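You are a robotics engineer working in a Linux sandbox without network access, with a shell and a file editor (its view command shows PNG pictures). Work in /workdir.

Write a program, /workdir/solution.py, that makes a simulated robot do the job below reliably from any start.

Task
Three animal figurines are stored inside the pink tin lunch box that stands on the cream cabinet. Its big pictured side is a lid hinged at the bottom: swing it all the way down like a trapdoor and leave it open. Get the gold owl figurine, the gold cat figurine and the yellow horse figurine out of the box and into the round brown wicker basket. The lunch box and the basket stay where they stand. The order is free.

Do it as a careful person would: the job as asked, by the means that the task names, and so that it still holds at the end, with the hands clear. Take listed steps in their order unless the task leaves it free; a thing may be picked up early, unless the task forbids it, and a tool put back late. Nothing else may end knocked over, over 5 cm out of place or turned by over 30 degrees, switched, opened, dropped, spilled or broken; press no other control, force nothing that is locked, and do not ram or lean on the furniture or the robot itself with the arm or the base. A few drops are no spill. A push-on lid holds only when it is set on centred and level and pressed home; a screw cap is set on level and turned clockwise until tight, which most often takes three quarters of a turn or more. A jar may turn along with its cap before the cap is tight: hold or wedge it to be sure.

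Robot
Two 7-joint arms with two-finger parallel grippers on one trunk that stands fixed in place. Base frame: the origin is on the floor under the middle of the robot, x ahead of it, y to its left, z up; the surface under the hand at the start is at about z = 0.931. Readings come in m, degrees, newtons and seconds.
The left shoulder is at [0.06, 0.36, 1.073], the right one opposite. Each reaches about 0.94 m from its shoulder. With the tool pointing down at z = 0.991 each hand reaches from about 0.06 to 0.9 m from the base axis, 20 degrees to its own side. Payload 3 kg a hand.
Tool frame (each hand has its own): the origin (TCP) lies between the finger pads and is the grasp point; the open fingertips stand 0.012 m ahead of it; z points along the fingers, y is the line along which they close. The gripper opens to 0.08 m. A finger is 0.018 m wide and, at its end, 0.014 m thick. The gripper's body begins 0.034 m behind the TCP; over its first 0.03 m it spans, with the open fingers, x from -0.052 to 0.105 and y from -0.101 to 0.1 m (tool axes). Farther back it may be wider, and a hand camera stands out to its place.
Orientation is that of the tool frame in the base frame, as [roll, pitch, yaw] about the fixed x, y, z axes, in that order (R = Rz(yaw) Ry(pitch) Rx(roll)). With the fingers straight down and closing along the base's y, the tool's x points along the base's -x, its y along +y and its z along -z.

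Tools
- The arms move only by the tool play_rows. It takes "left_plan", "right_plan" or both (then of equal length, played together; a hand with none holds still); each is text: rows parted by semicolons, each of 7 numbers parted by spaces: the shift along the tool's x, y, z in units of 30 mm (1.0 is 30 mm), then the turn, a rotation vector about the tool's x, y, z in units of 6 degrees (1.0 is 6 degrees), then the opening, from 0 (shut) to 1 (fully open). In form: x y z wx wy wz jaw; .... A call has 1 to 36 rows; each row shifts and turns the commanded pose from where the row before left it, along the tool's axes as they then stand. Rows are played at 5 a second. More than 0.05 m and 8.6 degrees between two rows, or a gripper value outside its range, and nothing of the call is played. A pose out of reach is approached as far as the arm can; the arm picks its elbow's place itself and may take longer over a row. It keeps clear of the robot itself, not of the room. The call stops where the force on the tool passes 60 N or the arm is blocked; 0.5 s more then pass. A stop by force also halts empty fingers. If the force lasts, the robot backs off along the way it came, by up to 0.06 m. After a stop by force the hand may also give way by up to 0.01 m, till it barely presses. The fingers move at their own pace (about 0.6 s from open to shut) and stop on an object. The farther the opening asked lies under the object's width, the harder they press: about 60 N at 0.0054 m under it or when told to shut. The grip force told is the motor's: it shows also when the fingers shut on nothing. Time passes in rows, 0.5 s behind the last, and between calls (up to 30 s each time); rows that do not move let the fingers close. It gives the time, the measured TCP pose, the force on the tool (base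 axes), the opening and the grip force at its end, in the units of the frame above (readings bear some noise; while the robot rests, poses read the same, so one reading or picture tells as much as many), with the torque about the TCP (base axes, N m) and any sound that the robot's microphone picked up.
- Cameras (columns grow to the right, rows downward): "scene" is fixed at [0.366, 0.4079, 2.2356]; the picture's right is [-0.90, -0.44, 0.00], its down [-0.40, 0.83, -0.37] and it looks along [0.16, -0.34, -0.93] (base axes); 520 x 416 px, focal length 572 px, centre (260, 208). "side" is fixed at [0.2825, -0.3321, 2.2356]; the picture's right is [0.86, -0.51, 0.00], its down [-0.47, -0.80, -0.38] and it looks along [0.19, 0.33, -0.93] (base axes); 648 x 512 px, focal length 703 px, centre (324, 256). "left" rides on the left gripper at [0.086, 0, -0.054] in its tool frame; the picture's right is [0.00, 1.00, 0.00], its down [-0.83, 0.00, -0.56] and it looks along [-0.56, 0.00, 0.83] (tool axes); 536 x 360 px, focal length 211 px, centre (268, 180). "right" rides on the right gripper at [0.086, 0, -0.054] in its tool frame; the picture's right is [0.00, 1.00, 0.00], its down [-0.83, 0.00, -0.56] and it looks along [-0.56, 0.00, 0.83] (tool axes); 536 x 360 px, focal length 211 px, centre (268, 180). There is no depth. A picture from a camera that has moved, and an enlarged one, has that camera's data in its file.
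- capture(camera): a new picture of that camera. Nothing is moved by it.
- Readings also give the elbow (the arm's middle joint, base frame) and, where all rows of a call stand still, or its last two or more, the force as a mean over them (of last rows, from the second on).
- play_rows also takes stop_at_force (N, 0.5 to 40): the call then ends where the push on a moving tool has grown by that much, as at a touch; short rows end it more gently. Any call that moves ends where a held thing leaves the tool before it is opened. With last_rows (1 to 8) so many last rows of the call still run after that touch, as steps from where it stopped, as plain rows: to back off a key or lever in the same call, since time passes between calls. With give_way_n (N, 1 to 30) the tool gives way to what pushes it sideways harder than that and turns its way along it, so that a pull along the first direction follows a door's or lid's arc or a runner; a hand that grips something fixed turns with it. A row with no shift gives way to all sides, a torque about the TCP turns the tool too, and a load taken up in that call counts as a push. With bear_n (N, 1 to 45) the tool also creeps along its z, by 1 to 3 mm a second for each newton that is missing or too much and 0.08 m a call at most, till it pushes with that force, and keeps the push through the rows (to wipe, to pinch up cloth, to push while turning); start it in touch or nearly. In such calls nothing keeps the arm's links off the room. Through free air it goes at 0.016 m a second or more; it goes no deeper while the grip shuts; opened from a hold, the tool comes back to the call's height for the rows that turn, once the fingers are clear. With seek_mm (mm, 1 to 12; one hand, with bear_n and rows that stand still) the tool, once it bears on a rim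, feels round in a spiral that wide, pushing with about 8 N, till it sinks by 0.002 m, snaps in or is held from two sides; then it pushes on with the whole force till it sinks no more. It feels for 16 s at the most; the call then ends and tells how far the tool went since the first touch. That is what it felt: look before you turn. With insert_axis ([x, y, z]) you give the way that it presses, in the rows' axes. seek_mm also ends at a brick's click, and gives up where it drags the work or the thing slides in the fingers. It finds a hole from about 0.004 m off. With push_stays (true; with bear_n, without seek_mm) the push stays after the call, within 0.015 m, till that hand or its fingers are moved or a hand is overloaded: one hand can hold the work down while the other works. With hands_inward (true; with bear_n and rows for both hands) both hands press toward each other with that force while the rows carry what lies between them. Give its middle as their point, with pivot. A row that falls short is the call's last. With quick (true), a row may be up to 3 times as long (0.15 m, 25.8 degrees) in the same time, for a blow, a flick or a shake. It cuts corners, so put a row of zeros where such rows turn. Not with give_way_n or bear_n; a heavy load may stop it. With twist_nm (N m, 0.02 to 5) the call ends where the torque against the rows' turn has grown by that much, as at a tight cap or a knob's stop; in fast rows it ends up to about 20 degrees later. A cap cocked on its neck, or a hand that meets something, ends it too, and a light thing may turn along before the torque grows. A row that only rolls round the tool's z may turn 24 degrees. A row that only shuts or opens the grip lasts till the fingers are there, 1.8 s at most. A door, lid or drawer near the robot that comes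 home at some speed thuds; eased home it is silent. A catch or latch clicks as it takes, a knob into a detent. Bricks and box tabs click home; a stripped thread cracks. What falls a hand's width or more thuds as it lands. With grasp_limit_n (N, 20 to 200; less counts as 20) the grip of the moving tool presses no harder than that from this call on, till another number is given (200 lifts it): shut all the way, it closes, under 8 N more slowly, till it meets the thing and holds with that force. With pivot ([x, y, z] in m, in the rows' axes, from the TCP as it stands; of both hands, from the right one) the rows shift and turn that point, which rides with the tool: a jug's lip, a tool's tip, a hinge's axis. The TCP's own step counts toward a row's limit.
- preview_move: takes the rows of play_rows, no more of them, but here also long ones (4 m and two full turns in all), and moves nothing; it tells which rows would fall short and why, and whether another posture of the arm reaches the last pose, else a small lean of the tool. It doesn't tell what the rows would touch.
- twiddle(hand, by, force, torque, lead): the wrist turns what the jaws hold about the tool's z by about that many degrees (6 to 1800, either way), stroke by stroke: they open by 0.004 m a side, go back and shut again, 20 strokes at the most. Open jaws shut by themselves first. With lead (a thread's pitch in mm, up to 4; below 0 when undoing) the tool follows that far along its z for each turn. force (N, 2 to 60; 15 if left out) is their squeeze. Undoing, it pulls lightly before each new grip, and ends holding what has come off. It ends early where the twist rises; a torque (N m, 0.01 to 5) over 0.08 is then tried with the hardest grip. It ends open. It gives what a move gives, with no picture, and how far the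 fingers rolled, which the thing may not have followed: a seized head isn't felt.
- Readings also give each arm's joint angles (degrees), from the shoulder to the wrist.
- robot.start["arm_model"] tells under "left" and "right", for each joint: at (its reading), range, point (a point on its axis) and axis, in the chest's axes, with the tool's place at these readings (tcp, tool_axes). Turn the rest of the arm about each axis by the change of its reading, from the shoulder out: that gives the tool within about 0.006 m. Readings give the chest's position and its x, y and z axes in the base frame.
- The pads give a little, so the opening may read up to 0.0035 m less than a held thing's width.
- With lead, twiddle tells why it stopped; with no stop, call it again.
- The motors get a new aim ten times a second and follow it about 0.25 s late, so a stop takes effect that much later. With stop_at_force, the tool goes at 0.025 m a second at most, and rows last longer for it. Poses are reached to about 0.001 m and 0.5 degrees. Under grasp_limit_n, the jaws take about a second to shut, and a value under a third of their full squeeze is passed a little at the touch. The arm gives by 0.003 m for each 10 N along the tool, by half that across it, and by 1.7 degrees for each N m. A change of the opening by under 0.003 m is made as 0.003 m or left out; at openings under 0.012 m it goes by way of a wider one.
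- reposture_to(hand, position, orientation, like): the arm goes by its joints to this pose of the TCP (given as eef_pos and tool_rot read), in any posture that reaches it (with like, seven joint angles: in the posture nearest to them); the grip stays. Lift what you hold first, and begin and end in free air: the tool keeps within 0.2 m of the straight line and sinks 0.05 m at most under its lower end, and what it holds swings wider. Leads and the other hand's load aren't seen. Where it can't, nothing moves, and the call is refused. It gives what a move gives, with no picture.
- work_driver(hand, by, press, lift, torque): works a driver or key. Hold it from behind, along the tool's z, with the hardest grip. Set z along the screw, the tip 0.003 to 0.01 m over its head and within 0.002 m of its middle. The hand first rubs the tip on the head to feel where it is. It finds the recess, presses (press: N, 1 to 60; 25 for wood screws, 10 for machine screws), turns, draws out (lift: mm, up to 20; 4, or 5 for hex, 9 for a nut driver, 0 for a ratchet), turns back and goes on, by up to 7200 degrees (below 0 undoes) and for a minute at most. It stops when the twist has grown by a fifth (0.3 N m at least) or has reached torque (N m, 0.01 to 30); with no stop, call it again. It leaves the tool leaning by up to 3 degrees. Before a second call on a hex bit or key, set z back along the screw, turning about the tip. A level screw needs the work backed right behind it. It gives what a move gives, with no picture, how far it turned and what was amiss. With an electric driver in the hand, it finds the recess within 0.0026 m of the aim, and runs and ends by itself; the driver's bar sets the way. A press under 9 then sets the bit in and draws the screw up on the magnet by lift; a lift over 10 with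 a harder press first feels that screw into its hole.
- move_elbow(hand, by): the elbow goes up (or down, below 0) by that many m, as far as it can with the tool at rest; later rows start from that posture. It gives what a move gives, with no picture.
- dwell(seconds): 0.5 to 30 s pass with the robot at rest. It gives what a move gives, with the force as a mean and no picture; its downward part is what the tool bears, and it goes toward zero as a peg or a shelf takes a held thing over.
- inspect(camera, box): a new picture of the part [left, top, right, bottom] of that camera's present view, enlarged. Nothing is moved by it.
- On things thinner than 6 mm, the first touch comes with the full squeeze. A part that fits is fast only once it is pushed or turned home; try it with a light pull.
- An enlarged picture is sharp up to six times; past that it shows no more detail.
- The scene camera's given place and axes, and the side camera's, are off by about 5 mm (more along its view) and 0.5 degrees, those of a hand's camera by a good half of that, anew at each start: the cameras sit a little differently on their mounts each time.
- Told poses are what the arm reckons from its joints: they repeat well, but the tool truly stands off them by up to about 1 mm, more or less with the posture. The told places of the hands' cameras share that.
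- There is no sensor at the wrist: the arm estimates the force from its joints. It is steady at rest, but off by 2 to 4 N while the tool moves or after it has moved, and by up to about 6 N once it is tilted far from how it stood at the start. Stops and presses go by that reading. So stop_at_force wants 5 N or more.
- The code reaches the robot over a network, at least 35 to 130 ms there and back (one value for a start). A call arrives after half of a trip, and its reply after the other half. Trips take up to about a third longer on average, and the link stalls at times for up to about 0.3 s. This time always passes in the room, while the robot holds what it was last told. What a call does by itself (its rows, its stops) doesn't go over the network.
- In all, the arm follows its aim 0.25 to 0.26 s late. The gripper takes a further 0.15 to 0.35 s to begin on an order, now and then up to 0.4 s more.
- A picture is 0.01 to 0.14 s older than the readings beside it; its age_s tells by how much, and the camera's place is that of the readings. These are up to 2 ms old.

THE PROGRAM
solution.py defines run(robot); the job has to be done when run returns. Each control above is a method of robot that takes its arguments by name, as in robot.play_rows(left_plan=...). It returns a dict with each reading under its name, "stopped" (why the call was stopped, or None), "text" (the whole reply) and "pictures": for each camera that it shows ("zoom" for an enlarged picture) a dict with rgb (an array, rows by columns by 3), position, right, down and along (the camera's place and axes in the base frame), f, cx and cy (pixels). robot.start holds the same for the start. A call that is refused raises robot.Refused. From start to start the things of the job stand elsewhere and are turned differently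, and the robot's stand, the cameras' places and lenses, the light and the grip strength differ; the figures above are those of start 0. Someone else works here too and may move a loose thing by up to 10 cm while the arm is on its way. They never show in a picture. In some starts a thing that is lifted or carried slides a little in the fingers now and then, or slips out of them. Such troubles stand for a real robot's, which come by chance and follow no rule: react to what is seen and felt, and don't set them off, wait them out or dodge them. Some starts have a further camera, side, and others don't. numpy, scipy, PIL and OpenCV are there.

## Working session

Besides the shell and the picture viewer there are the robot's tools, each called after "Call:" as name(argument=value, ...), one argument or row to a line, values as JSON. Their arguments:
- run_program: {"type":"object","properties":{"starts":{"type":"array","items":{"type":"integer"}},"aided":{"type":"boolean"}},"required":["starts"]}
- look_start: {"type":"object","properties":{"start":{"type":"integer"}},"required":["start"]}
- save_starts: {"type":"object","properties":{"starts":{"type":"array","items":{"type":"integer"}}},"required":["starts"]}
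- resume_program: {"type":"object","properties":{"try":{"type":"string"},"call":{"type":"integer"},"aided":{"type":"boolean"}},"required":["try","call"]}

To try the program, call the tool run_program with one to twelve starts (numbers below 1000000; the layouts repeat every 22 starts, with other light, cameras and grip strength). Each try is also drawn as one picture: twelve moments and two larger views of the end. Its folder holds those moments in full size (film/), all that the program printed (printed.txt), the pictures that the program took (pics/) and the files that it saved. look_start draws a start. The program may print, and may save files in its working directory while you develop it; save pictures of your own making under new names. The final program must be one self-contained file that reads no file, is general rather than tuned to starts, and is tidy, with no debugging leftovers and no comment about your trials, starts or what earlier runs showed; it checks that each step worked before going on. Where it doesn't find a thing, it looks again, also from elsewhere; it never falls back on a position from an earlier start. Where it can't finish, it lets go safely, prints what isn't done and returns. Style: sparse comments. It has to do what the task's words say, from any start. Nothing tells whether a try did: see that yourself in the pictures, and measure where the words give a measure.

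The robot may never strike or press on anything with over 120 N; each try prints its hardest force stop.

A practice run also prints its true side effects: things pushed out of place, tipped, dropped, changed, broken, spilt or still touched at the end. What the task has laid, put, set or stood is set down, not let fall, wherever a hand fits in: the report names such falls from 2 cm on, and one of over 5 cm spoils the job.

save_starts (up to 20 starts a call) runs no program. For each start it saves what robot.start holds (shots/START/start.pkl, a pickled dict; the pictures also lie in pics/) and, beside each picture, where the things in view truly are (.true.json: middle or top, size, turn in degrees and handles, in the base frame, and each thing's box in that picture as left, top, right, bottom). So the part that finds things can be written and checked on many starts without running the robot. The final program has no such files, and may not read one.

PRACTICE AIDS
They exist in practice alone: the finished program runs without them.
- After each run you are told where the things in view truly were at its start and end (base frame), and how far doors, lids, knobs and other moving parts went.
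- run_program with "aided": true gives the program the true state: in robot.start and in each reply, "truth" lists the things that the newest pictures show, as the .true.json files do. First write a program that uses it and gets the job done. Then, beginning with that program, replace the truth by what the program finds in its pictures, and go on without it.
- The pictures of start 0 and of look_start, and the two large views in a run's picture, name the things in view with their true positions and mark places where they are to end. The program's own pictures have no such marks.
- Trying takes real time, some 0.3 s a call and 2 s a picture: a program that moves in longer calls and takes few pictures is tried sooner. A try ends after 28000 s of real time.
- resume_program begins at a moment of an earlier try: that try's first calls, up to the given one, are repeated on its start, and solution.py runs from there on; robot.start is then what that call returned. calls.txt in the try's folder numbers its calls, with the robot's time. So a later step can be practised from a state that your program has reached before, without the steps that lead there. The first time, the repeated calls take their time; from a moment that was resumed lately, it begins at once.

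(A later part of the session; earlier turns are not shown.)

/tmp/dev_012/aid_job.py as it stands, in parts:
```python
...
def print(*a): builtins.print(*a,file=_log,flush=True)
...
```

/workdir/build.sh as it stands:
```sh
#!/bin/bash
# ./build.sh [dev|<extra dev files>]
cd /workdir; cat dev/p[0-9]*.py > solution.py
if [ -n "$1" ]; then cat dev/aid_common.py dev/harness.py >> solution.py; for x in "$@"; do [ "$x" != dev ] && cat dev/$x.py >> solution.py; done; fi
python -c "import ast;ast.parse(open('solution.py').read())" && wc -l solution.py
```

```bash
cd /workdir && cat dev/p8_job.py dev/p5_plan.py
```

```text
# ---------------------------------------------------------------- the job

TURN = 3  # setbacks after which another figurine gets its turn


class Job:
    def __init__(self, robot):
        self.rig = Rig(robot)
        self.watch = Watch(self.rig)
        self.room = self.watch.room
        self.lookouts = {hand: self.rig.joints(hand) for hand in HANDS}
        self.setbacks = dict.fromkeys(("lid", *SHAPES), 0.0)
        self.troubles = {}

    def survey(self):
        """Looks round from where the hands are, and if that fails from other places."""
        for share in (0, 0.3, 0.15, 0.6):
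            try:
                return self.watch.survey()
            except Trouble:
                for hand in sorted(HANDS, key=self.rig.parked):
                    with suppress(Trouble):
                        self.rig.travel(self.room, hand, share * PARKED + (1 - share) * self.lookouts[hand])
        return self.watch.survey()

    def lid_is_open(self):
        return self.room.box is not None and self.room.box.angle > 84

    def open_lid(self):
        rig, room = self.rig, self.room
        option, hand, posture = plan_lid(rig, room)
        rig.bring(room, hand, posture)
        self.watch.check(self.watch.glance(hand))
        (above, near, inside, *arc), openings = lid_stroke(room.box, *option)
        rig.set_opening(hand, openings[0])
        for aside in (0, 0.002, -0.002, 0.004):
            shift = aside * room.box.frame[:3, 0]
            rig.move(hand, [shifted(near, shift)], speed=0.06)
            rig.follow(hand, [shifted(inside, shift)], speed=0.015, stop_at_force=6)
            if rig.short_of(hand, shifted(inside, shift)) < 0.005:
                break
        else:
            rig.move(hand, [above], openings=[FULL_OPEN])
            raise Astray("the finger didn't get behind the lid")
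        rig.follow(hand, arc, speed=0.05, openings=openings[3:])
        out = shifted(rig.tool(hand), -0.02 * room.box.frame[:3, 0])
        rig.follow(hand, [out], speed=0.012)
        rig.follow(hand, [shifted(out, 0.12 * UP)])
        room.box = replace(room.box, angle=88)
        self.watch.examine(room.box.point(0.02, 0, 0), 0.11)

    def in_basket(self, name):
        return name in self.room.figures and self.room.basket.holds(self.room.figures[name])

    def advance(self, name):
        """Takes a figurine one stage on: out onto the lid, or into the basket."""
        if name in self.watch.missing:
            self.watch.search(name)
            return
        transfer = plan_transfer(self.rig, self.room, self.room.figures[name], self.setbacks[name] // TURN)
        self.rig.bring(self.room, transfer.hand, transfer.posture)
        transfer = self.line_up(name, transfer)
        try:
            self.grip(name, transfer)
            self.carry(name, transfer)
        except Trouble:
            self.watch.lose(name)
            raise
        finally:
            self.let_go(name, transfer.hand)
        self.confirm(name, transfer)

    def line_up(self, name, transfer):
        """Looks at the figurine once more and centres the fingers on it."""
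        rig, watch, hand, planned = self.rig, self.watch, transfer.hand, self.room.figures[name]
        rig.move(hand, [transfer.ready])
        watch.check(watch.glance(hand))
        score, seen = watch.compare(planned, [watch.look(hand, planned.middle, 0.07)], 0.003)
        grasp = seen.frame @ np.linalg.inv(planned.frame) @ transfer.grasp
        off = to_local(transfer.grasp, grasp[:3, 3])
        if score < LIKELY or abs(off[1]) > 0.004 or norm(off) > 0.005 + 0.001 * min(self.setbacks[name], 3):
            watch.lose(name)
            raise Trouble(f"the {name} isn't where it was")
        shift = off[1] * transfer.grasp[:3, 1]
        self.room.figures[name] = planned.shifted(shift)
        return replace(transfer, grasp=shifted(transfer.grasp, shift),
                       way=[shifted(transfer.way[0], shift), *transfer.way[1:]])

    def grip(self, name, transfer):
        rig, hand = self.rig, transfer.hand
        rig.set_opening(hand, transfer.opening)
        rig.move(hand, [backed_off(transfer.grasp), backed_off(transfer.grasp, 0.04)], speed=0.06)
        rig.follow(hand, [transfer.grasp], speed=0.025, stop_at_force=7)
        if rig.short_of(hand, transfer.grasp) > 0.005:
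            raise Trouble(f"the hand didn't get to the {name}")
        rig.set_opening(hand, 0, grasp_limit_n=40)
        least = transfer.width - (0.008 if transfer.basket else 0.014)
        if not max(least, 0.004) < rig.width(hand) < transfer.width + 0.006:
            raise Trouble(f"the {name} wasn't gripped")

    def carry(self, name, transfer):
        rig, room, hand, figure = self.rig, self.room, transfer.hand, self.room.figures[name]
        start, width, lead, trail = rig.tool(hand), rig.width(hand), transfer.lead, []

        def go(way):
            for corner in way:
                if abs(rig.width(hand) - width) > 0.003 and len(trail) < 2:
                    raise Trouble(f"the {name} slid in the fingers")
                rig.move(hand, [corner], speed=0.06 if rig.short_of(hand, corner) < 0.1 else 0.12)
                if transfer.basket:
                    trail.append(corner)

        def note_place():
            room.figures[name] = replace(figure, frame=rig.tool(hand) @ np.linalg.inv(start) @ figure.frame)

        def go_over_basket():
            go(transfer.way)
            note_place()
            self.watch.check_basket(self.watch.glance(hand))
            return room.basket.foot - transfer.basket.foot

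        try:
            if lead:
                rig.move(hand, lead)
            if transfer.basket:
                shift = go_over_basket()
                if norm(shift) > 0.01:
                    transfer = plan_onward(rig, room, room.figures[name], transfer)
                    shift = go_over_basket()
                transfer = replace(transfer, way=[shifted(transfer.way[-1], shift)], goal=shifted(transfer.goal, shift))
            go(transfer.way)
            self.set_down(hand, transfer.goal, 0.001 if transfer.fall else 0.004)
        except Trouble:
            rig.settle()
            if rig.width(hand) > 0.003:
                for other in filter(self.in_basket, room.without(name).figures):
                    self.watch.lose(other)
                rig.follow(hand, [*lead, *trail][::-1], speed=0.08)
                here = rig.tool(hand)
                rig.follow(hand, [shifted(here, (start[2, 3] - here[2, 3]) * UP)], stop_at_force=6)
            raise
        finally:
            note_place()

    def set_down(self, hand, goal, beyond):
        rig = self.rig
        for _ in range(3):
            before = rig.short_of(hand, goal)
            if before > 0.025:
                rig.follow(hand, [shifted(goal, 0.012 * UP)], speed=0.025, stop_at_force=7)
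            if rig.width(hand) < 0.003:
                raise Trouble("the figurine slipped from the fingers")
            if rig.short_of(hand, goal) < 0.025:
                rig.follow(hand, [shifted(goal, -beyond * UP)], speed=0.012, stop_at_force=6)
                return
            if before - rig.short_of(hand, goal) < 0.006:
                break
        raise Trouble("something is in the way where the figurine should stand")

    def let_go(self, name, hand):
        rig = self.rig
        rig.set_opening(hand, rig.width(hand) + 0.012 if rig.opening[hand] == 0 else rig.opening[hand])
        rig.follow(hand, plan_retreat(self.room.without(name), rig.tool(hand), rig.opening[hand]), speed=0.08)
        rig.set_opening(hand, FULL_OPEN)

    def confirm(self, name, transfer):
        """Looks whether the figurine is where it was put; after the last one, whether all are in the basket."""
        watch, figure = self.watch, settled(self.room.figures[name], self.room)
        watch.lose(name)
        watch.check([watch.look(transfer.hand)])
        score, _ = watch.compare(figure, [watch.look(transfer.hand, figure.middle, 0.08)], 0.003)
        if score > LIKELY:
            watch.regain(figure)
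        if not self.undone():
            watch.examine(self.room.basket.foot, 0.09)

    def undone(self):
        return ["lid"] * (not self.lid_is_open()) + [name for name in SHAPES if not self.in_basket(name)]

    def rank(self, name):
        """The lid comes first, then a figurine just lost. The rest take turns, those outside the box ahead."""
        figure = self.room.figures.get(name)
        just_lost = not figure and not isinstance(self.troubles.get(name), Stuck)
        return name != "lid", not just_lost, self.setbacks[name] // TURN, bool(figure and self.room.box.holds(figure))

    def work(self):
        self.survey()
        while hopeful := [name for name in self.undone() if self.setbacks[name] < 5 * TURN]:
            name = min(hopeful, key=self.rank)
            self.troubles.pop(name, None)
            try:
                if name == "lid":
                    self.open_lid()
                elif self.lid_is_open():
                    self.advance(name)
                else:
                    return
                self.setbacks[name] += 0.25
            except Trouble as why:
                self.troubles[name] = why
                self.setbacks[name] += TURN if isinstance(why, Stuck) else 1
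                if isinstance(why, Astray):
                    self.survey()

    def finish(self):
        for hand in HANDS:
            try:
                self.rig.park(self.room, hand)
            except Trouble as why:
                print(f"The {hand} arm isn't drawn back: {why}.")
        for name in self.undone():
            lack = "the lid isn't open" if name == "lid" else f"the {name} isn't in the basket"
            print(f"Not done: {lack} ({self.troubles.get(name, 'not got to')}).")


def run(robot):
    job = Job(robot)
    try:
        job.work()
    except Trouble as why:
        print(f"Giving up: {why}.")
    job.finish()
# ---------------------------------------------------------------- planning the lid and the transfers

LIFT_COSTS = {0.026: -1.5, 0.018: -0.7, 0.01: 1.5}
LID_SPOT_COSTS = {(0.045, 0.125): 0, (0, 0.125): 0.3, (0.045, 0.1): 0.6, (-0.045, 0.125): 1, (0.068, 0.072): 1}
EASY, RISKY, POOR = 7, 13, 18  # costs of a transfer


def lid_stroke(box, lean, aside, flip):
    """Tool poses and openings: into the gap behind the lid, then down with the lid resting on the near finger."""
    hinge = box.frame[:3, 3] + aside * box.frame[:3, 1]
    length = box.LID * box.scale

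    def tool(tip, tilt):
        return aim(tip + TIP * box.up_lid(tilt), -box.up_lid(tilt), flip * box.frame[:3, 1])

    lid_edge = hinge + length * box.up_lid(box.angle) + 0.002 * box.up_lid(box.angle - 90)
    box_edge = hinge + box.scale * box.frame[:3, :3] @ (box.FRONT, 0, box.TOP)
    inward = box.up_lid(lean - 90)
    play = min(((box_edge - lid_edge) @ inward - FINGER) / 2, 0.008)
    opening = 0.022
    middle = lid_edge + (play - opening / 2) * inward
    poses = [tool(middle + back * box.up_lid(lean), lean) for back in (0.05, 0.008, -0.013)]
    openings = [opening] * 3
    # Half way down the hand stands still and the opening fingers lower the lid; this keeps the palm off the top.
    first, halfway, opened, last = np.clip(box.angle + np.array([8, 8, 18, 18]), (0, 35, 45, 82.5), 82.5)
    stages = [(first, lean, opening, 0.016), (halfway, 40, opening, 0.016), (opened, 40, FULL_OPEN, 0.016),
              (opened, 40, FULL_OPEN, 0.016), (last, 35, FULL_OPEN, 0.012)]
    for before, after, count in zip(stages, stages[1:], (10, 10, 3, 14)):
        for angle, tilt, opening, depth in np.linspace(before, after, count):
            edge = hinge + length * box.up_lid(angle) - 0.002 * box.up_lid(angle - 90)
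            poses.append(tool(edge - depth * box.up_lid(tilt) + opening / 2 * box.up_lid(tilt - 90), tilt))
            openings.append(opening)
    return poses, openings


def plan_lid(rig, room):
    """The lean, place and flip for the lid's stroke, the hand for it and the posture to begin in."""
    options = list(product((10, 18, 25), (0.04, -0.04, 0.075, -0.075), (1, -1)))
    paths = np.array([lid_stroke(room.box, *option)[0] for option in options])[:, [0, 2, 5, 9, 12, 22, 30, 35, 39]]
    bare = replace(room, with_lid=False)
    gaps = bare.clearance(paths[:, :-2], PALM).min(1)
    costs = 0.04 * np.array(options)[:, 0] + 5 * cramped(gaps, 0.015)
    index, hand, posture = rig.choose(bare, paths, costs)
    return options[index], hand, posture


@dataclass
class Transfer:
    """One pick and place, as poses of the tool."""
    hand: str
    posture: np.ndarray
    ready: np.ndarray
    grasp: np.ndarray
    width: float
    opening: float
    cost: float
    lifted_posture: np.ndarray
    lead: tuple = ()  # a first stretch, away from the cabinet's edge
    way: list = None
    goal: np.ndarray = None
    fall: float = 0.0
    basket: Basket = None  # where the basket stood when a goal in it was chosen


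def cost_of(transfer):
    return transfer.cost if transfer else np.inf


def backed_off(tools, by=0.06):
    return shifted(tools, -by * tools[..., :3, 2])


def stand_offs(room, tools):
    """For each grasp, the nearest pose behind it at which the open hand is in free air."""
    ladder = np.stack([shifted(backed_off(tools, 0.06 + by), by / 3 * UP) for by in (0, 0.02, 0.04, 0.06, 0.09)], 1)
    return ladder[range(len(tools)), np.minimum(room.clearance(ladder, HAND_OUTLINE), 0.02).argmax(1)]


def grasp_poses(figure, from_above):
    """Tool poses that grip the upright figurine, each with the width there and a cost."""
    axes = figure.frame[:3, :3]
    for grip in figure.shape.grips:
        point = figure.frame[:3, 3] + figure.scale * axes @ grip.point
        if from_above:
            step, leans, shorts = 15.0, range(-30, 31, 10), (0.0, 0.004)
        else:
            step, leans, shorts = 7.5, (*range(-85, -39, 5), *range(40, 86, 5)), (-0.002, 0.001)
        closings = [axes @ heading(grip.bearing + by) for by in np.arange(-90, 90, step) if abs(by) <= grip.leeway]
        for closing, sign, lean, short in product(closings, (1, -1), leans, shorts):
            y = sign * closing
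            z = turn(y, lean) @ unit(y * y[2] - UP)
            yield aim(point - short * z, z, np.cross(y, z)), grip.width * figure.scale, grip.cost + 150 * short


def plain_grasps(room, figure, from_above):
    """Grasps of an upright figurine at which the hand fits in, as arrays: tool poses, widths, openings and costs."""
    tools, widths, costs = map(np.array, zip(*grasp_poses(figure, from_above)))
    others = room.without(figure.name)
    ways = np.stack([backed_off(tools, by) for by in (0, 0.015, 0.035, 0.06)], 1)
    palm = np.minimum(room.clearance(ways, PALM).min(1),
                      (room.shelf_distance(to_world(ways, PALM[:, :3])) - PALM[:, 3]).min((1, 2)) / 2.5)
    openings, best = np.zeros(len(tools)), np.full(len(tools), -1.0)
    for width, play in product(set(widths), (0.002, 0.003, 0.004, 0.006, 0.010)):
< truncated lines 326-421 >
...t[i], paths[i, 0], tools[i], widths[i], openings[i], cost[i], last[i]))
    return sorted(found, key=cost_of)


def in_hand(figure, tool):
    return placed(np.linalg.inv(tool), figure.balls())


def resting(tools, load, level):
    """The tool poses raised or lowered so that the load just touches the level."""
    lowest = (to_world(tools, load[:, :3])[..., 2] - load[:, 3]).min(-1)
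    return shifted(tools, np.multiply.outer(level - lowest, UP))


def basket_spots(room, figure, anywhere):
    """Places on the basket's floor, with costs: near the wall and close up, to leave room for the rest."""
    basket = room.basket
    ring = (basket.TAPER * basket.radius - basket.WALL - 0.03) * heading(np.arange(0, 360, 20.0))
    spots = basket.foot + np.vstack([ring, 1.17 * ring, 0.5 * ring[::2], np.zeros(3)])
    costs = np.repeat((0, 0.5, 1.5, 2), (18, 18, 9, 1))
    inside = [other.balls() for other in room.without(figure.name).figures.values() if basket.holds(other)]
    if inside:
        gap = balls_distance(spots * (1, 1, 0), np.vstack(inside) * (1, 1, 0, 1)) - figure.shape.foot_radius
        costs += 150 * excess(0.008, gap) + 100 * excess(gap, 0.01) * (len(inside) == 1)
    keep = np.flatnonzero(costs < costs.min() + (3 if anywhere else 0.45))
    keep = keep[::1 + len(keep) // (20 if anywhere else 8)]
    return spots[keep], costs[keep]


def basket_goals(rig, room, figure, transfer, spots, spot_costs):
    """Ways to end the transfer in the basket, with the figurine as low and as upright as the hand allows."""
    basket, others = room.basket, room.without(figure.name)
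    load = in_hand(figure, transfer.grasp)
    hand = np.vstack([grown(PALM, 0.003), grown(finger_balls(transfer.width + 0.012), 0.001), load])
    grasp, middle = transfer.grasp[:3, :3], to_local(transfer.grasp, figure.middle)
    axis = grasp.T @ figure.frame[:3, 2]
    plumb = aim(np.zeros(3), -UP, np.cross(UP, grasp[:, 1]))[:3, :3]
    tilted = [grasp] if figure.upright else plumb @ turn(EY, np.array([-32, -16, 0, 16, 32]))
    options = list(product(tilted, range(-160, 161, 20), range(len(spots))))
    options = [options[i] for i in rig.random.permutation(len(options))[:400]]
    axes = turn(UP, [yaw for _, yaw, _ in options]) @ np.array([axes for axes, _, _ in options])
    tools = resting(pose(spots[[spot for _, _, spot in options]] - axes @ middle, axes), load,
                    basket.foot[2] + basket.FLOOR)
    costs = np.array([spot_costs[spot] + 0.004 * abs(yaw) for _, yaw, spot in options]) + 1 - axes[:, 2] @ axis
    found, waiting = [], np.flatnonzero(rig.arms[transfer.hand].within_reach(tools))
    outside = replace(others, basket=None, figures={}).clearance(tools[waiting], PALM, floors=False)
    costs[waiting] += 3 * cramped(outside, 0.02)
    waiting = waiting[outside > 0.005]
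    for fall in (0, 0.003, 0.006, 0.009, 0.012, 0.016, 0.022, 0.03, 0.038):
        raised = shifted(tools[waiting], fall * UP)
        fits = Room(room.table, basket=basket).clearance(raised, hand, floors=False) > 0
        fits[fits] = others.clearance(raised[fits], hand, floors=False) > 0
        found += [replace(transfer, goal=goal, fall=fall, basket=basket, cost=transfer.cost + cost + 250 * fall)
                  for goal, cost in zip(raised[fits], costs[waiting[fits]])]
        waiting = waiting[~fits]
        if len(found) > 30:
            break
    return found


def brink(room, places):
    """A cost for places from which a figurine could tumble to the floor."""
    return 15 * cramped(room.inland(places), 0.16)


def led_inland(room, figure, transfer):
    """Near the cabinet's edge, the figurine is first brought to open ground."""
    shifts = lattice(pose(np.zeros(3), room.top[:3, :3]), *[np.arange(-8, 9) * 0.015] * 2).reshape(-1, 3)
    places = figure.middle + shifts
    detours = norm(shifts) + norm(places - room.basket.foot) - norm(figure.middle - room.basket.foot)
    costs = (brink(room, places) + 4 * cramped(norm(places - room.box.point(0, 0, 0.04)), 0.2)
             + 12 * detours + 0.6 * shifts.any(1))
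    others, low = room.without(figure.name), shifted(transfer.grasp, 0.02 * UP)
    hand = np.vstack([PALM, in_hand(figure, transfer.grasp)])
    for cost, shift in sorted(zip(costs, shifts), key=SCORE):
        if not shift.any():
            return replace(transfer, cost=transfer.cost + cost)
        if others.clearance(shifted(low, np.linspace(shift / 4, shift, 4)), hand, floors=False).min() > 0.02:
            return replace(transfer, lead=(low, shifted(low, shift)), cost=transfer.cost + cost)


def ways_to_basket(room, figure, transfer):
    """Corner points of the carry: straight across, round the box's corner, or over the box."""
    load = in_hand(figure, transfer.grasp)
    ends = np.array([transfer.grasp, *transfer.lead, transfer.goal])[-2:]
    up, over = resting(ends, load, room.basket.foot[2] + room.basket.height + 0.03)
    start, end = to_local(room.box.frame, ends[:, :3, 3])
    corner = between(up, over, 2)[0]
    corner[:2, 3] = to_world(room.box.frame, np.array([(min(start[0], -0.13), end[1], 0)]))[0, :2]
    high = resting(ends, load, room.table + 0.235)
    ways = [([up, between(up, over, 2)[0], over], 0.0), ([up, corner, over], 0.3), ([*high, over], 1.5)]
    return [(way, cost + 0.2 * brink(room, way[1][:3, 3])) for way, cost in ways]


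def best_carry(rig, room, figure, transfers):
    """The cheapest of the transfers whose way is clear for load, hand and arm."""
    others, best = room.without(figure.name), None
    transfers = sorted(transfers, key=cost_of)
    for first in range(0, len(transfers), 90):
        if cost_of(best) < transfers[first].cost + 0.7:
            break
        for hand in HANDS:
            batch, paths = [], []
            for transfer in transfers[first:first + 90]:
                if transfer.hand != hand:
                    continue
                corners = [transfer.grasp, *transfer.lead, *transfer.way, transfer.goal]
                path = np.array([step for a, b in zip(corners, corners[1:]) for step in between(a, b, 10)])
                load = in_hand(figure, transfer.grasp)
                palm, gaps = (others.clearance(path, balls, floors=False) for balls in (PALM, load))
                if palm.min() > min(palm[0] - 0.002, 0.001) and gaps.min() > min(gaps[0], 0) - 0.001:
                    tight = 4 * cramped(np.minimum(palm, gaps)[-31:-10].min(), 0.028)
                    batch.append(replace(transfer, cost=transfer.cost + tight))
                    paths.append(path[np.linspace(1, len(path) - 1, 20, dtype=int)])
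            if batch:
                starts = np.array([transfer.lifted_posture for transfer in batch])
                costs = rig.track(others, hand, starts, np.array(paths))[2] + [transfer.cost for transfer in batch]
                if costs.min() < cost_of(best):
                    best = replace(batch[costs.argmin()], cost=costs.min())
    return best


def plan_to_basket(rig, room, figure, grasps, anywhere):
    spots = basket_spots(room, figure, anywhere)
    goals = [goal for transfer in grasps for goal in basket_goals(rig, room, figure, transfer, *spots)]
    goals = sorted(goals, key=cost_of)[:300]
    return best_carry(rig, room, figure, [replace(goal, way=way, cost=goal.cost + cost)
                                          for goal in goals for way, cost in ways_to_basket(room, figure, goal)])


def lid_spots(room):
    """Places on the open lid, with costs: on the basket's side and away from the cabinet's edge."""
    box, side = room.box, np.sign(to_local(room.box.frame, room.basket.foot)[1])
    spots = to_world(box.lid_frame(), box.scale * np.array([(0.002, side * y, out) for y, out in LID_SPOT_COSTS]))
    costs = brink(room, spots) + list(LID_SPOT_COSTS.values())
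    return spots, costs - costs.min()


def plan_to_lid(rig, room, figure, grasps):
    """Draws the figurine out onto the open lid, where it can be gripped from above."""
    box, options = room.box, []
    inward = to_local(box.frame, figure.balls()[:, :3])[:, 0].max()
    outward = -np.clip(inward + 0.027, 0, 0.13) * box.frame[:3, 0]
    # A foot that touches the lid's edge would take the box along, so it is swung inward before the lift.
    swing = turn(box.frame[:3, 1], -5 * (figure.upright and box.holds(figure) and inward < 0.055))
    for transfer, (spot, cost), yaw, lift in product(grasps[:16], zip(*lid_spots(room)), (0, -20, 20), LIFT_COSTS):
        grasp, axes = transfer.grasp, turn(UP, yaw) @ transfer.grasp[:3, :3]
        goal = resting(pose(spot - axes @ to_local(grasp, figure.middle), axes), in_hand(figure, grasp), spot[2])
        swung = pose(grasp[:3, 3] + 0.003 * UP, swing @ grasp[:3, :3])
        way = [swung, shifted(swung, (lift - 0.003) * UP), shifted(grasp, max(lift, 0.016) * UP + outward),
               shifted(goal, 0.02 * UP)]
        cost += 0.01 * abs(yaw) + LIFT_COSTS[lift]
        options.append(replace(transfer, way=way, goal=goal, cost=transfer.cost + cost))
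    return best_carry(rig, room, figure, options)


def plan_forward(rig, room, figure, grasps):
    """Draws a figurine from the back of the box to its front, when the hand has no room to lift it."""
    balls, options = figure.balls(), []
    by = (to_local(room.box.frame, balls[:, :3])[:, 0] - balls[:, 3]).min() - 0.005
    for transfer, aside in product(grasps[:16] if by > 0.006 else [], (0, -0.4, 0.4)):
        ends = [transfer.grasp, shifted(transfer.grasp, by * room.box.frame[:3, :3] @ (-1, aside, 0))]
        cost = 1 + 30 * abs(to_local(room.box.frame, ends[1][:3, 3])[1])
        options.append(replace(transfer, way=[shifted(end, 0.003 * UP) for end in ends], goal=ends[1],
                               cost=transfer.cost + cost))
    return best_carry(rig, room, figure, options)


def plan_stage(rig, room, figure, grasps):
    grasps = reachable_grasps(rig, room, grasps)
    staged = plan_to_lid(rig, room, figure, grasps)
    if cost_of(staged) > RISKY and room.box.holds(figure):
        return min(staged, plan_forward(rig, room, figure, grasps), key=cost_of)
    return staged


def plan_transfer(rig, room, figure, turns_had):
    """Into the basket if the hand can get low enough there with it, else to a better place on the lid.
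    The more turns the figurine has had, the harder the ways that are taken."""
    direct, staged, inside = None, None, room.box.holds(figure)
    if not inside:
        if figure.upright:
            grasps = reachable_grasps(rig, room, plain_grasps(room, figure, True))
        else:
            grasps = reachable_grasps(rig, room, bred_grasps(room, figure, rig.random, room.basket.height - 0.03))[:24]
        led = [led_inland(room, figure, transfer) for transfer in grasps]
        for anywhere in (False, True):
            direct = plan_to_basket(rig, room, figure, led, anywhere) or direct
            if direct and direct.fall < (0.017 if anywhere else 0.01):
                return direct
        direct = direct or plan_to_basket(rig, room, figure, grasps, True)
        if direct and (turns_had > 1 or norm((lid_spots(room)[0] - figure.middle)[:, :2]).min() < 0.03):
            return direct
    if figure.upright:
        staged = plan_stage(rig, room, figure, plain_grasps(room, figure, False))
    for aside, enough in ((0, EASY), (0.003, RISKY), (0.0055, POOR))[:3 if inside and turns_had else 1]:
        if cost_of(staged) > enough:
            grasps = bred_grasps(room, figure, rig.random, aside=aside)
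            staged = min(staged, plan_stage(rig, room, figure, grasps), key=cost_of)
    if inside and cost_of(staged) > EASY and not turns_had:
        raise Stuck(f"the {figure.name} is hard to get at")
    if not (staged or direct):
        raise Stuck(f"no way found to take the {figure.name}")
    return staged or direct


def plan_onward(rig, room, figure, transfer):
    """A new way into the basket for a figurine that is already held."""
    held = replace(transfer, grasp=rig.tool(transfer.hand), lifted_posture=rig.joints(transfer.hand), lead=())
    onward = plan_to_basket(rig, room, figure, [held], True)
    if not onward:
        raise Trouble("the basket can't be reached with this grip")
    return onward


def plan_retreat(room, tool, opening):
    """Two steps up or back, whichever leaves the hand more room. The box may have shifted and gets a wide berth."""
    balls, ways = np.vstack([PALM, finger_balls(opening)]), []
    for first in (shifted(tool, 0.055 * UP), backed_off(tool, 0.055)):
        for second in (shifted(first, 0.04 * UP), backed_off(first, 0.04)):
            path = np.array(between(tool, first, 6) + between(first, second, 3))
            gaps, to_box = room.clearance(path, balls), Room(0, room.box).clearance(path, balls, floors=False)
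            ways.append((np.minimum(gaps, 0.01).sum() + 0.05 * np.minimum(to_box, 0.07).sum(), [first, second]))
    return max(ways, key=SCORE)[1]


def plan_views(rig, room, mount, target, radius, elevation):
    """A hand and two postures in which its camera sees the surroundings of the target from different sides."""
    cameras, costs = [], []
    bearings = np.arange(90, 270, 15) + rig.random.uniform(0, 15)
    distance = np.clip(2.3 * radius, 0.23, 0.34)
    for bearing, height, farther, roll in product(bearings, (25, 38, 52, 68), (0, 0.04), (0, 180)):
        away = room.box.frame[:3, :3] @ turn(UP, bearing) @ turn(EY, -height)
        camera = aim(target + (distance + farther) * away[:, 0], -away[:, 0], turn(away[:, 0], roll) @ -away[:, 1])
        cameras.append(camera @ pose(np.zeros(3), turn(EX, -8)))
        costs.append(0.02 * abs(height - elevation) + 0.005 * abs(bearing - 180) + 5 * farther)
    tools = np.array(cameras) @ np.linalg.inv(mount)
    eyes = np.array(cameras)[:, :3, 3]
    keep = ((room.clearance(tools, HAND_OUTLINE) > 0.035)
            & (room.shelf_distance(np.linspace(eyes, target, 8)[:-1]).min(0) > 0.02))
    tools, eyes, costs = tools[keep], eyes[keep], np.array(costs)[keep]
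    marks = np.vstack([target, target + 0.6 * radius * heading(np.arange(0, 360, 45.0))])
    shown = replace(room, figures={}).shows(np.repeat(eyes, len(marks), 0), np.tile(marks, (len(eyes), 1)))
    costs -= 4 * shown.reshape(-1, len(marks)).mean(1)
    apart = np.degrees(norm(unit(eyes - target)[:, None] - unit(eyes - target)))
    offers = [(np.inf, None, None)]
    for hand in HANDS if len(tools) else ():
        q, _, cost = rig.best_postures(room, hand, tools[:, None], 6)
        cost += costs + 0.5 * rig.parked(hand)
        pairs = cost[:, None] + cost + 0.15 * excess(42, apart) + 0.004 * norm(q[:, None] - q)
        pair = q[list(np.unravel_index(pairs.argmin(), pairs.shape))]
        offers.append((pairs.min(), hand, pair[np.argsort(norm(pair - rig.joints(hand)))]))
    cost, hand, postures = min(offers, key=SCORE)
    if not np.isfinite(cost):
        raise Stuck("no clear place to look from")
    return hand, postures
```

```bash
cd /workdir && cat runs/044_start201/solution.py; echo ----; cat runs/045_start201/solution.py; tail -15 runs/045_start201/calls.txt; export OMP_NUM_THREADS=1; cd dev; (timeout 550 python t8.py D "[2,5,6]" > /tmp/D.txt 2>&1 &  timeout 550 python t8.py E "[2,3,10]" > /tmp/E.txt 2>&1 & wait); tail -30 /tmp/D.txt /tmp/E.txt 2>/dev/null || (tail -n 30 /tmp/D.txt; tail -n 30 /tmp/E.txt)
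```

```text
def run(robot):
    r=robot.start
    print(r.get('stopped'), r['right_eef_pos'], r['right_tool_rot'], r['right_gripper_width'], [l for l in r['text'].split('\n') if 'ound' in l or 'heard' in l])
    for i in range(8):
        r=robot.capture(camera='right' if i%2==0 else 'scene')
        print(r.get('clock'),[(t['centre'],t['tilt']) for t in r['truth'] if 'horse' in t['name']])
----
def run(robot):
    r=robot.start
    print(r.get('stopped'), r['right_eef_pos'], r['right_tool_rot'], r['right_gripper_width'], [l for l in r['text'].split('\n') if 'ound' in l or 'heard' in l])
    for i in range(8):
        r=robot.capture(camera='right' if i%2==0 else 'scene')
        print(r.get('clock'),[(t['centre'],t['tilt']) for t in r['truth'] if 'horse' in t['name']])
78 122.2 s inspect
79 124.0 s inspect
80 125.9 s play_rows
81 127.1 s play_rows
82 129.5 s play_rows
83 131.1 s play_rows
84 132.2 s play_rows
85 132.3 s capture
86 132.4 s capture
87 132.5 s capture
88 132.7 s capture
89 132.8 s capture
90 132.9 s capture
91 133.0 s capture
92 133.1 s capture
D 2 c n-0.074 v+0.078 dir-139 12s l BASKET c12.8 pinch 1.8 w0.034 gap 0.0045 fall 0.012 tilt 49 xz+0.8 yaw  39 roll -2 h0.028
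D 5 h n-0.131 v-0.243 dir-116 7s l BASKET c3.0 pinch 0.9 w0.009 gap 0.0165 fall 0.000 tilt 42 xz+0.4 yaw  63 roll 30 h0.045
D 6 c n0.039 v-0.278 dir  63 24s r BASKET c12.8 pinch 0.7 w0.037 gap 0.0047 fall 0.030 tilt 20 xz+0.3 yaw  47 roll -0 h0.019
E 2 c n-0.074 v+0.078 dir  41 3s l BASKET c4.6 pinch 0.1 w0.030 gap 0.0137 fall 0.000 tilt  0 xz+0.0 yaw  26 roll  0 h0.075
E 3 c n-0.183 v-0.255 dir 104 3s r BASKET c2.1 pinch 4.8 w0.029 gap 0.0534 fall 0.000 tilt 20 xz-0.3 yaw  74 roll -0 h0.067
E 10 c n-0.096 v+0.021 dir -32 4s r BASKET c5.6 pinch 5.1 w0.029 gap 0.0549 fall 0.003 tilt 20 xz-0.3 yaw  -2 roll  0 h0.077
```

```bash
cd /workdir && ./build.sh dev && python -c "print([(s,s%22) for s in range(211,250) if s%22 in (2,3,5,6,10,15,16)])"
```

```text
2246 solution.py
[(213, 15), (214, 16), (222, 2), (223, 3), (225, 5), (226, 6), (230, 10), (235, 15), (236, 16), (244, 2), (245, 3), (247, 5), (248, 6)]
```

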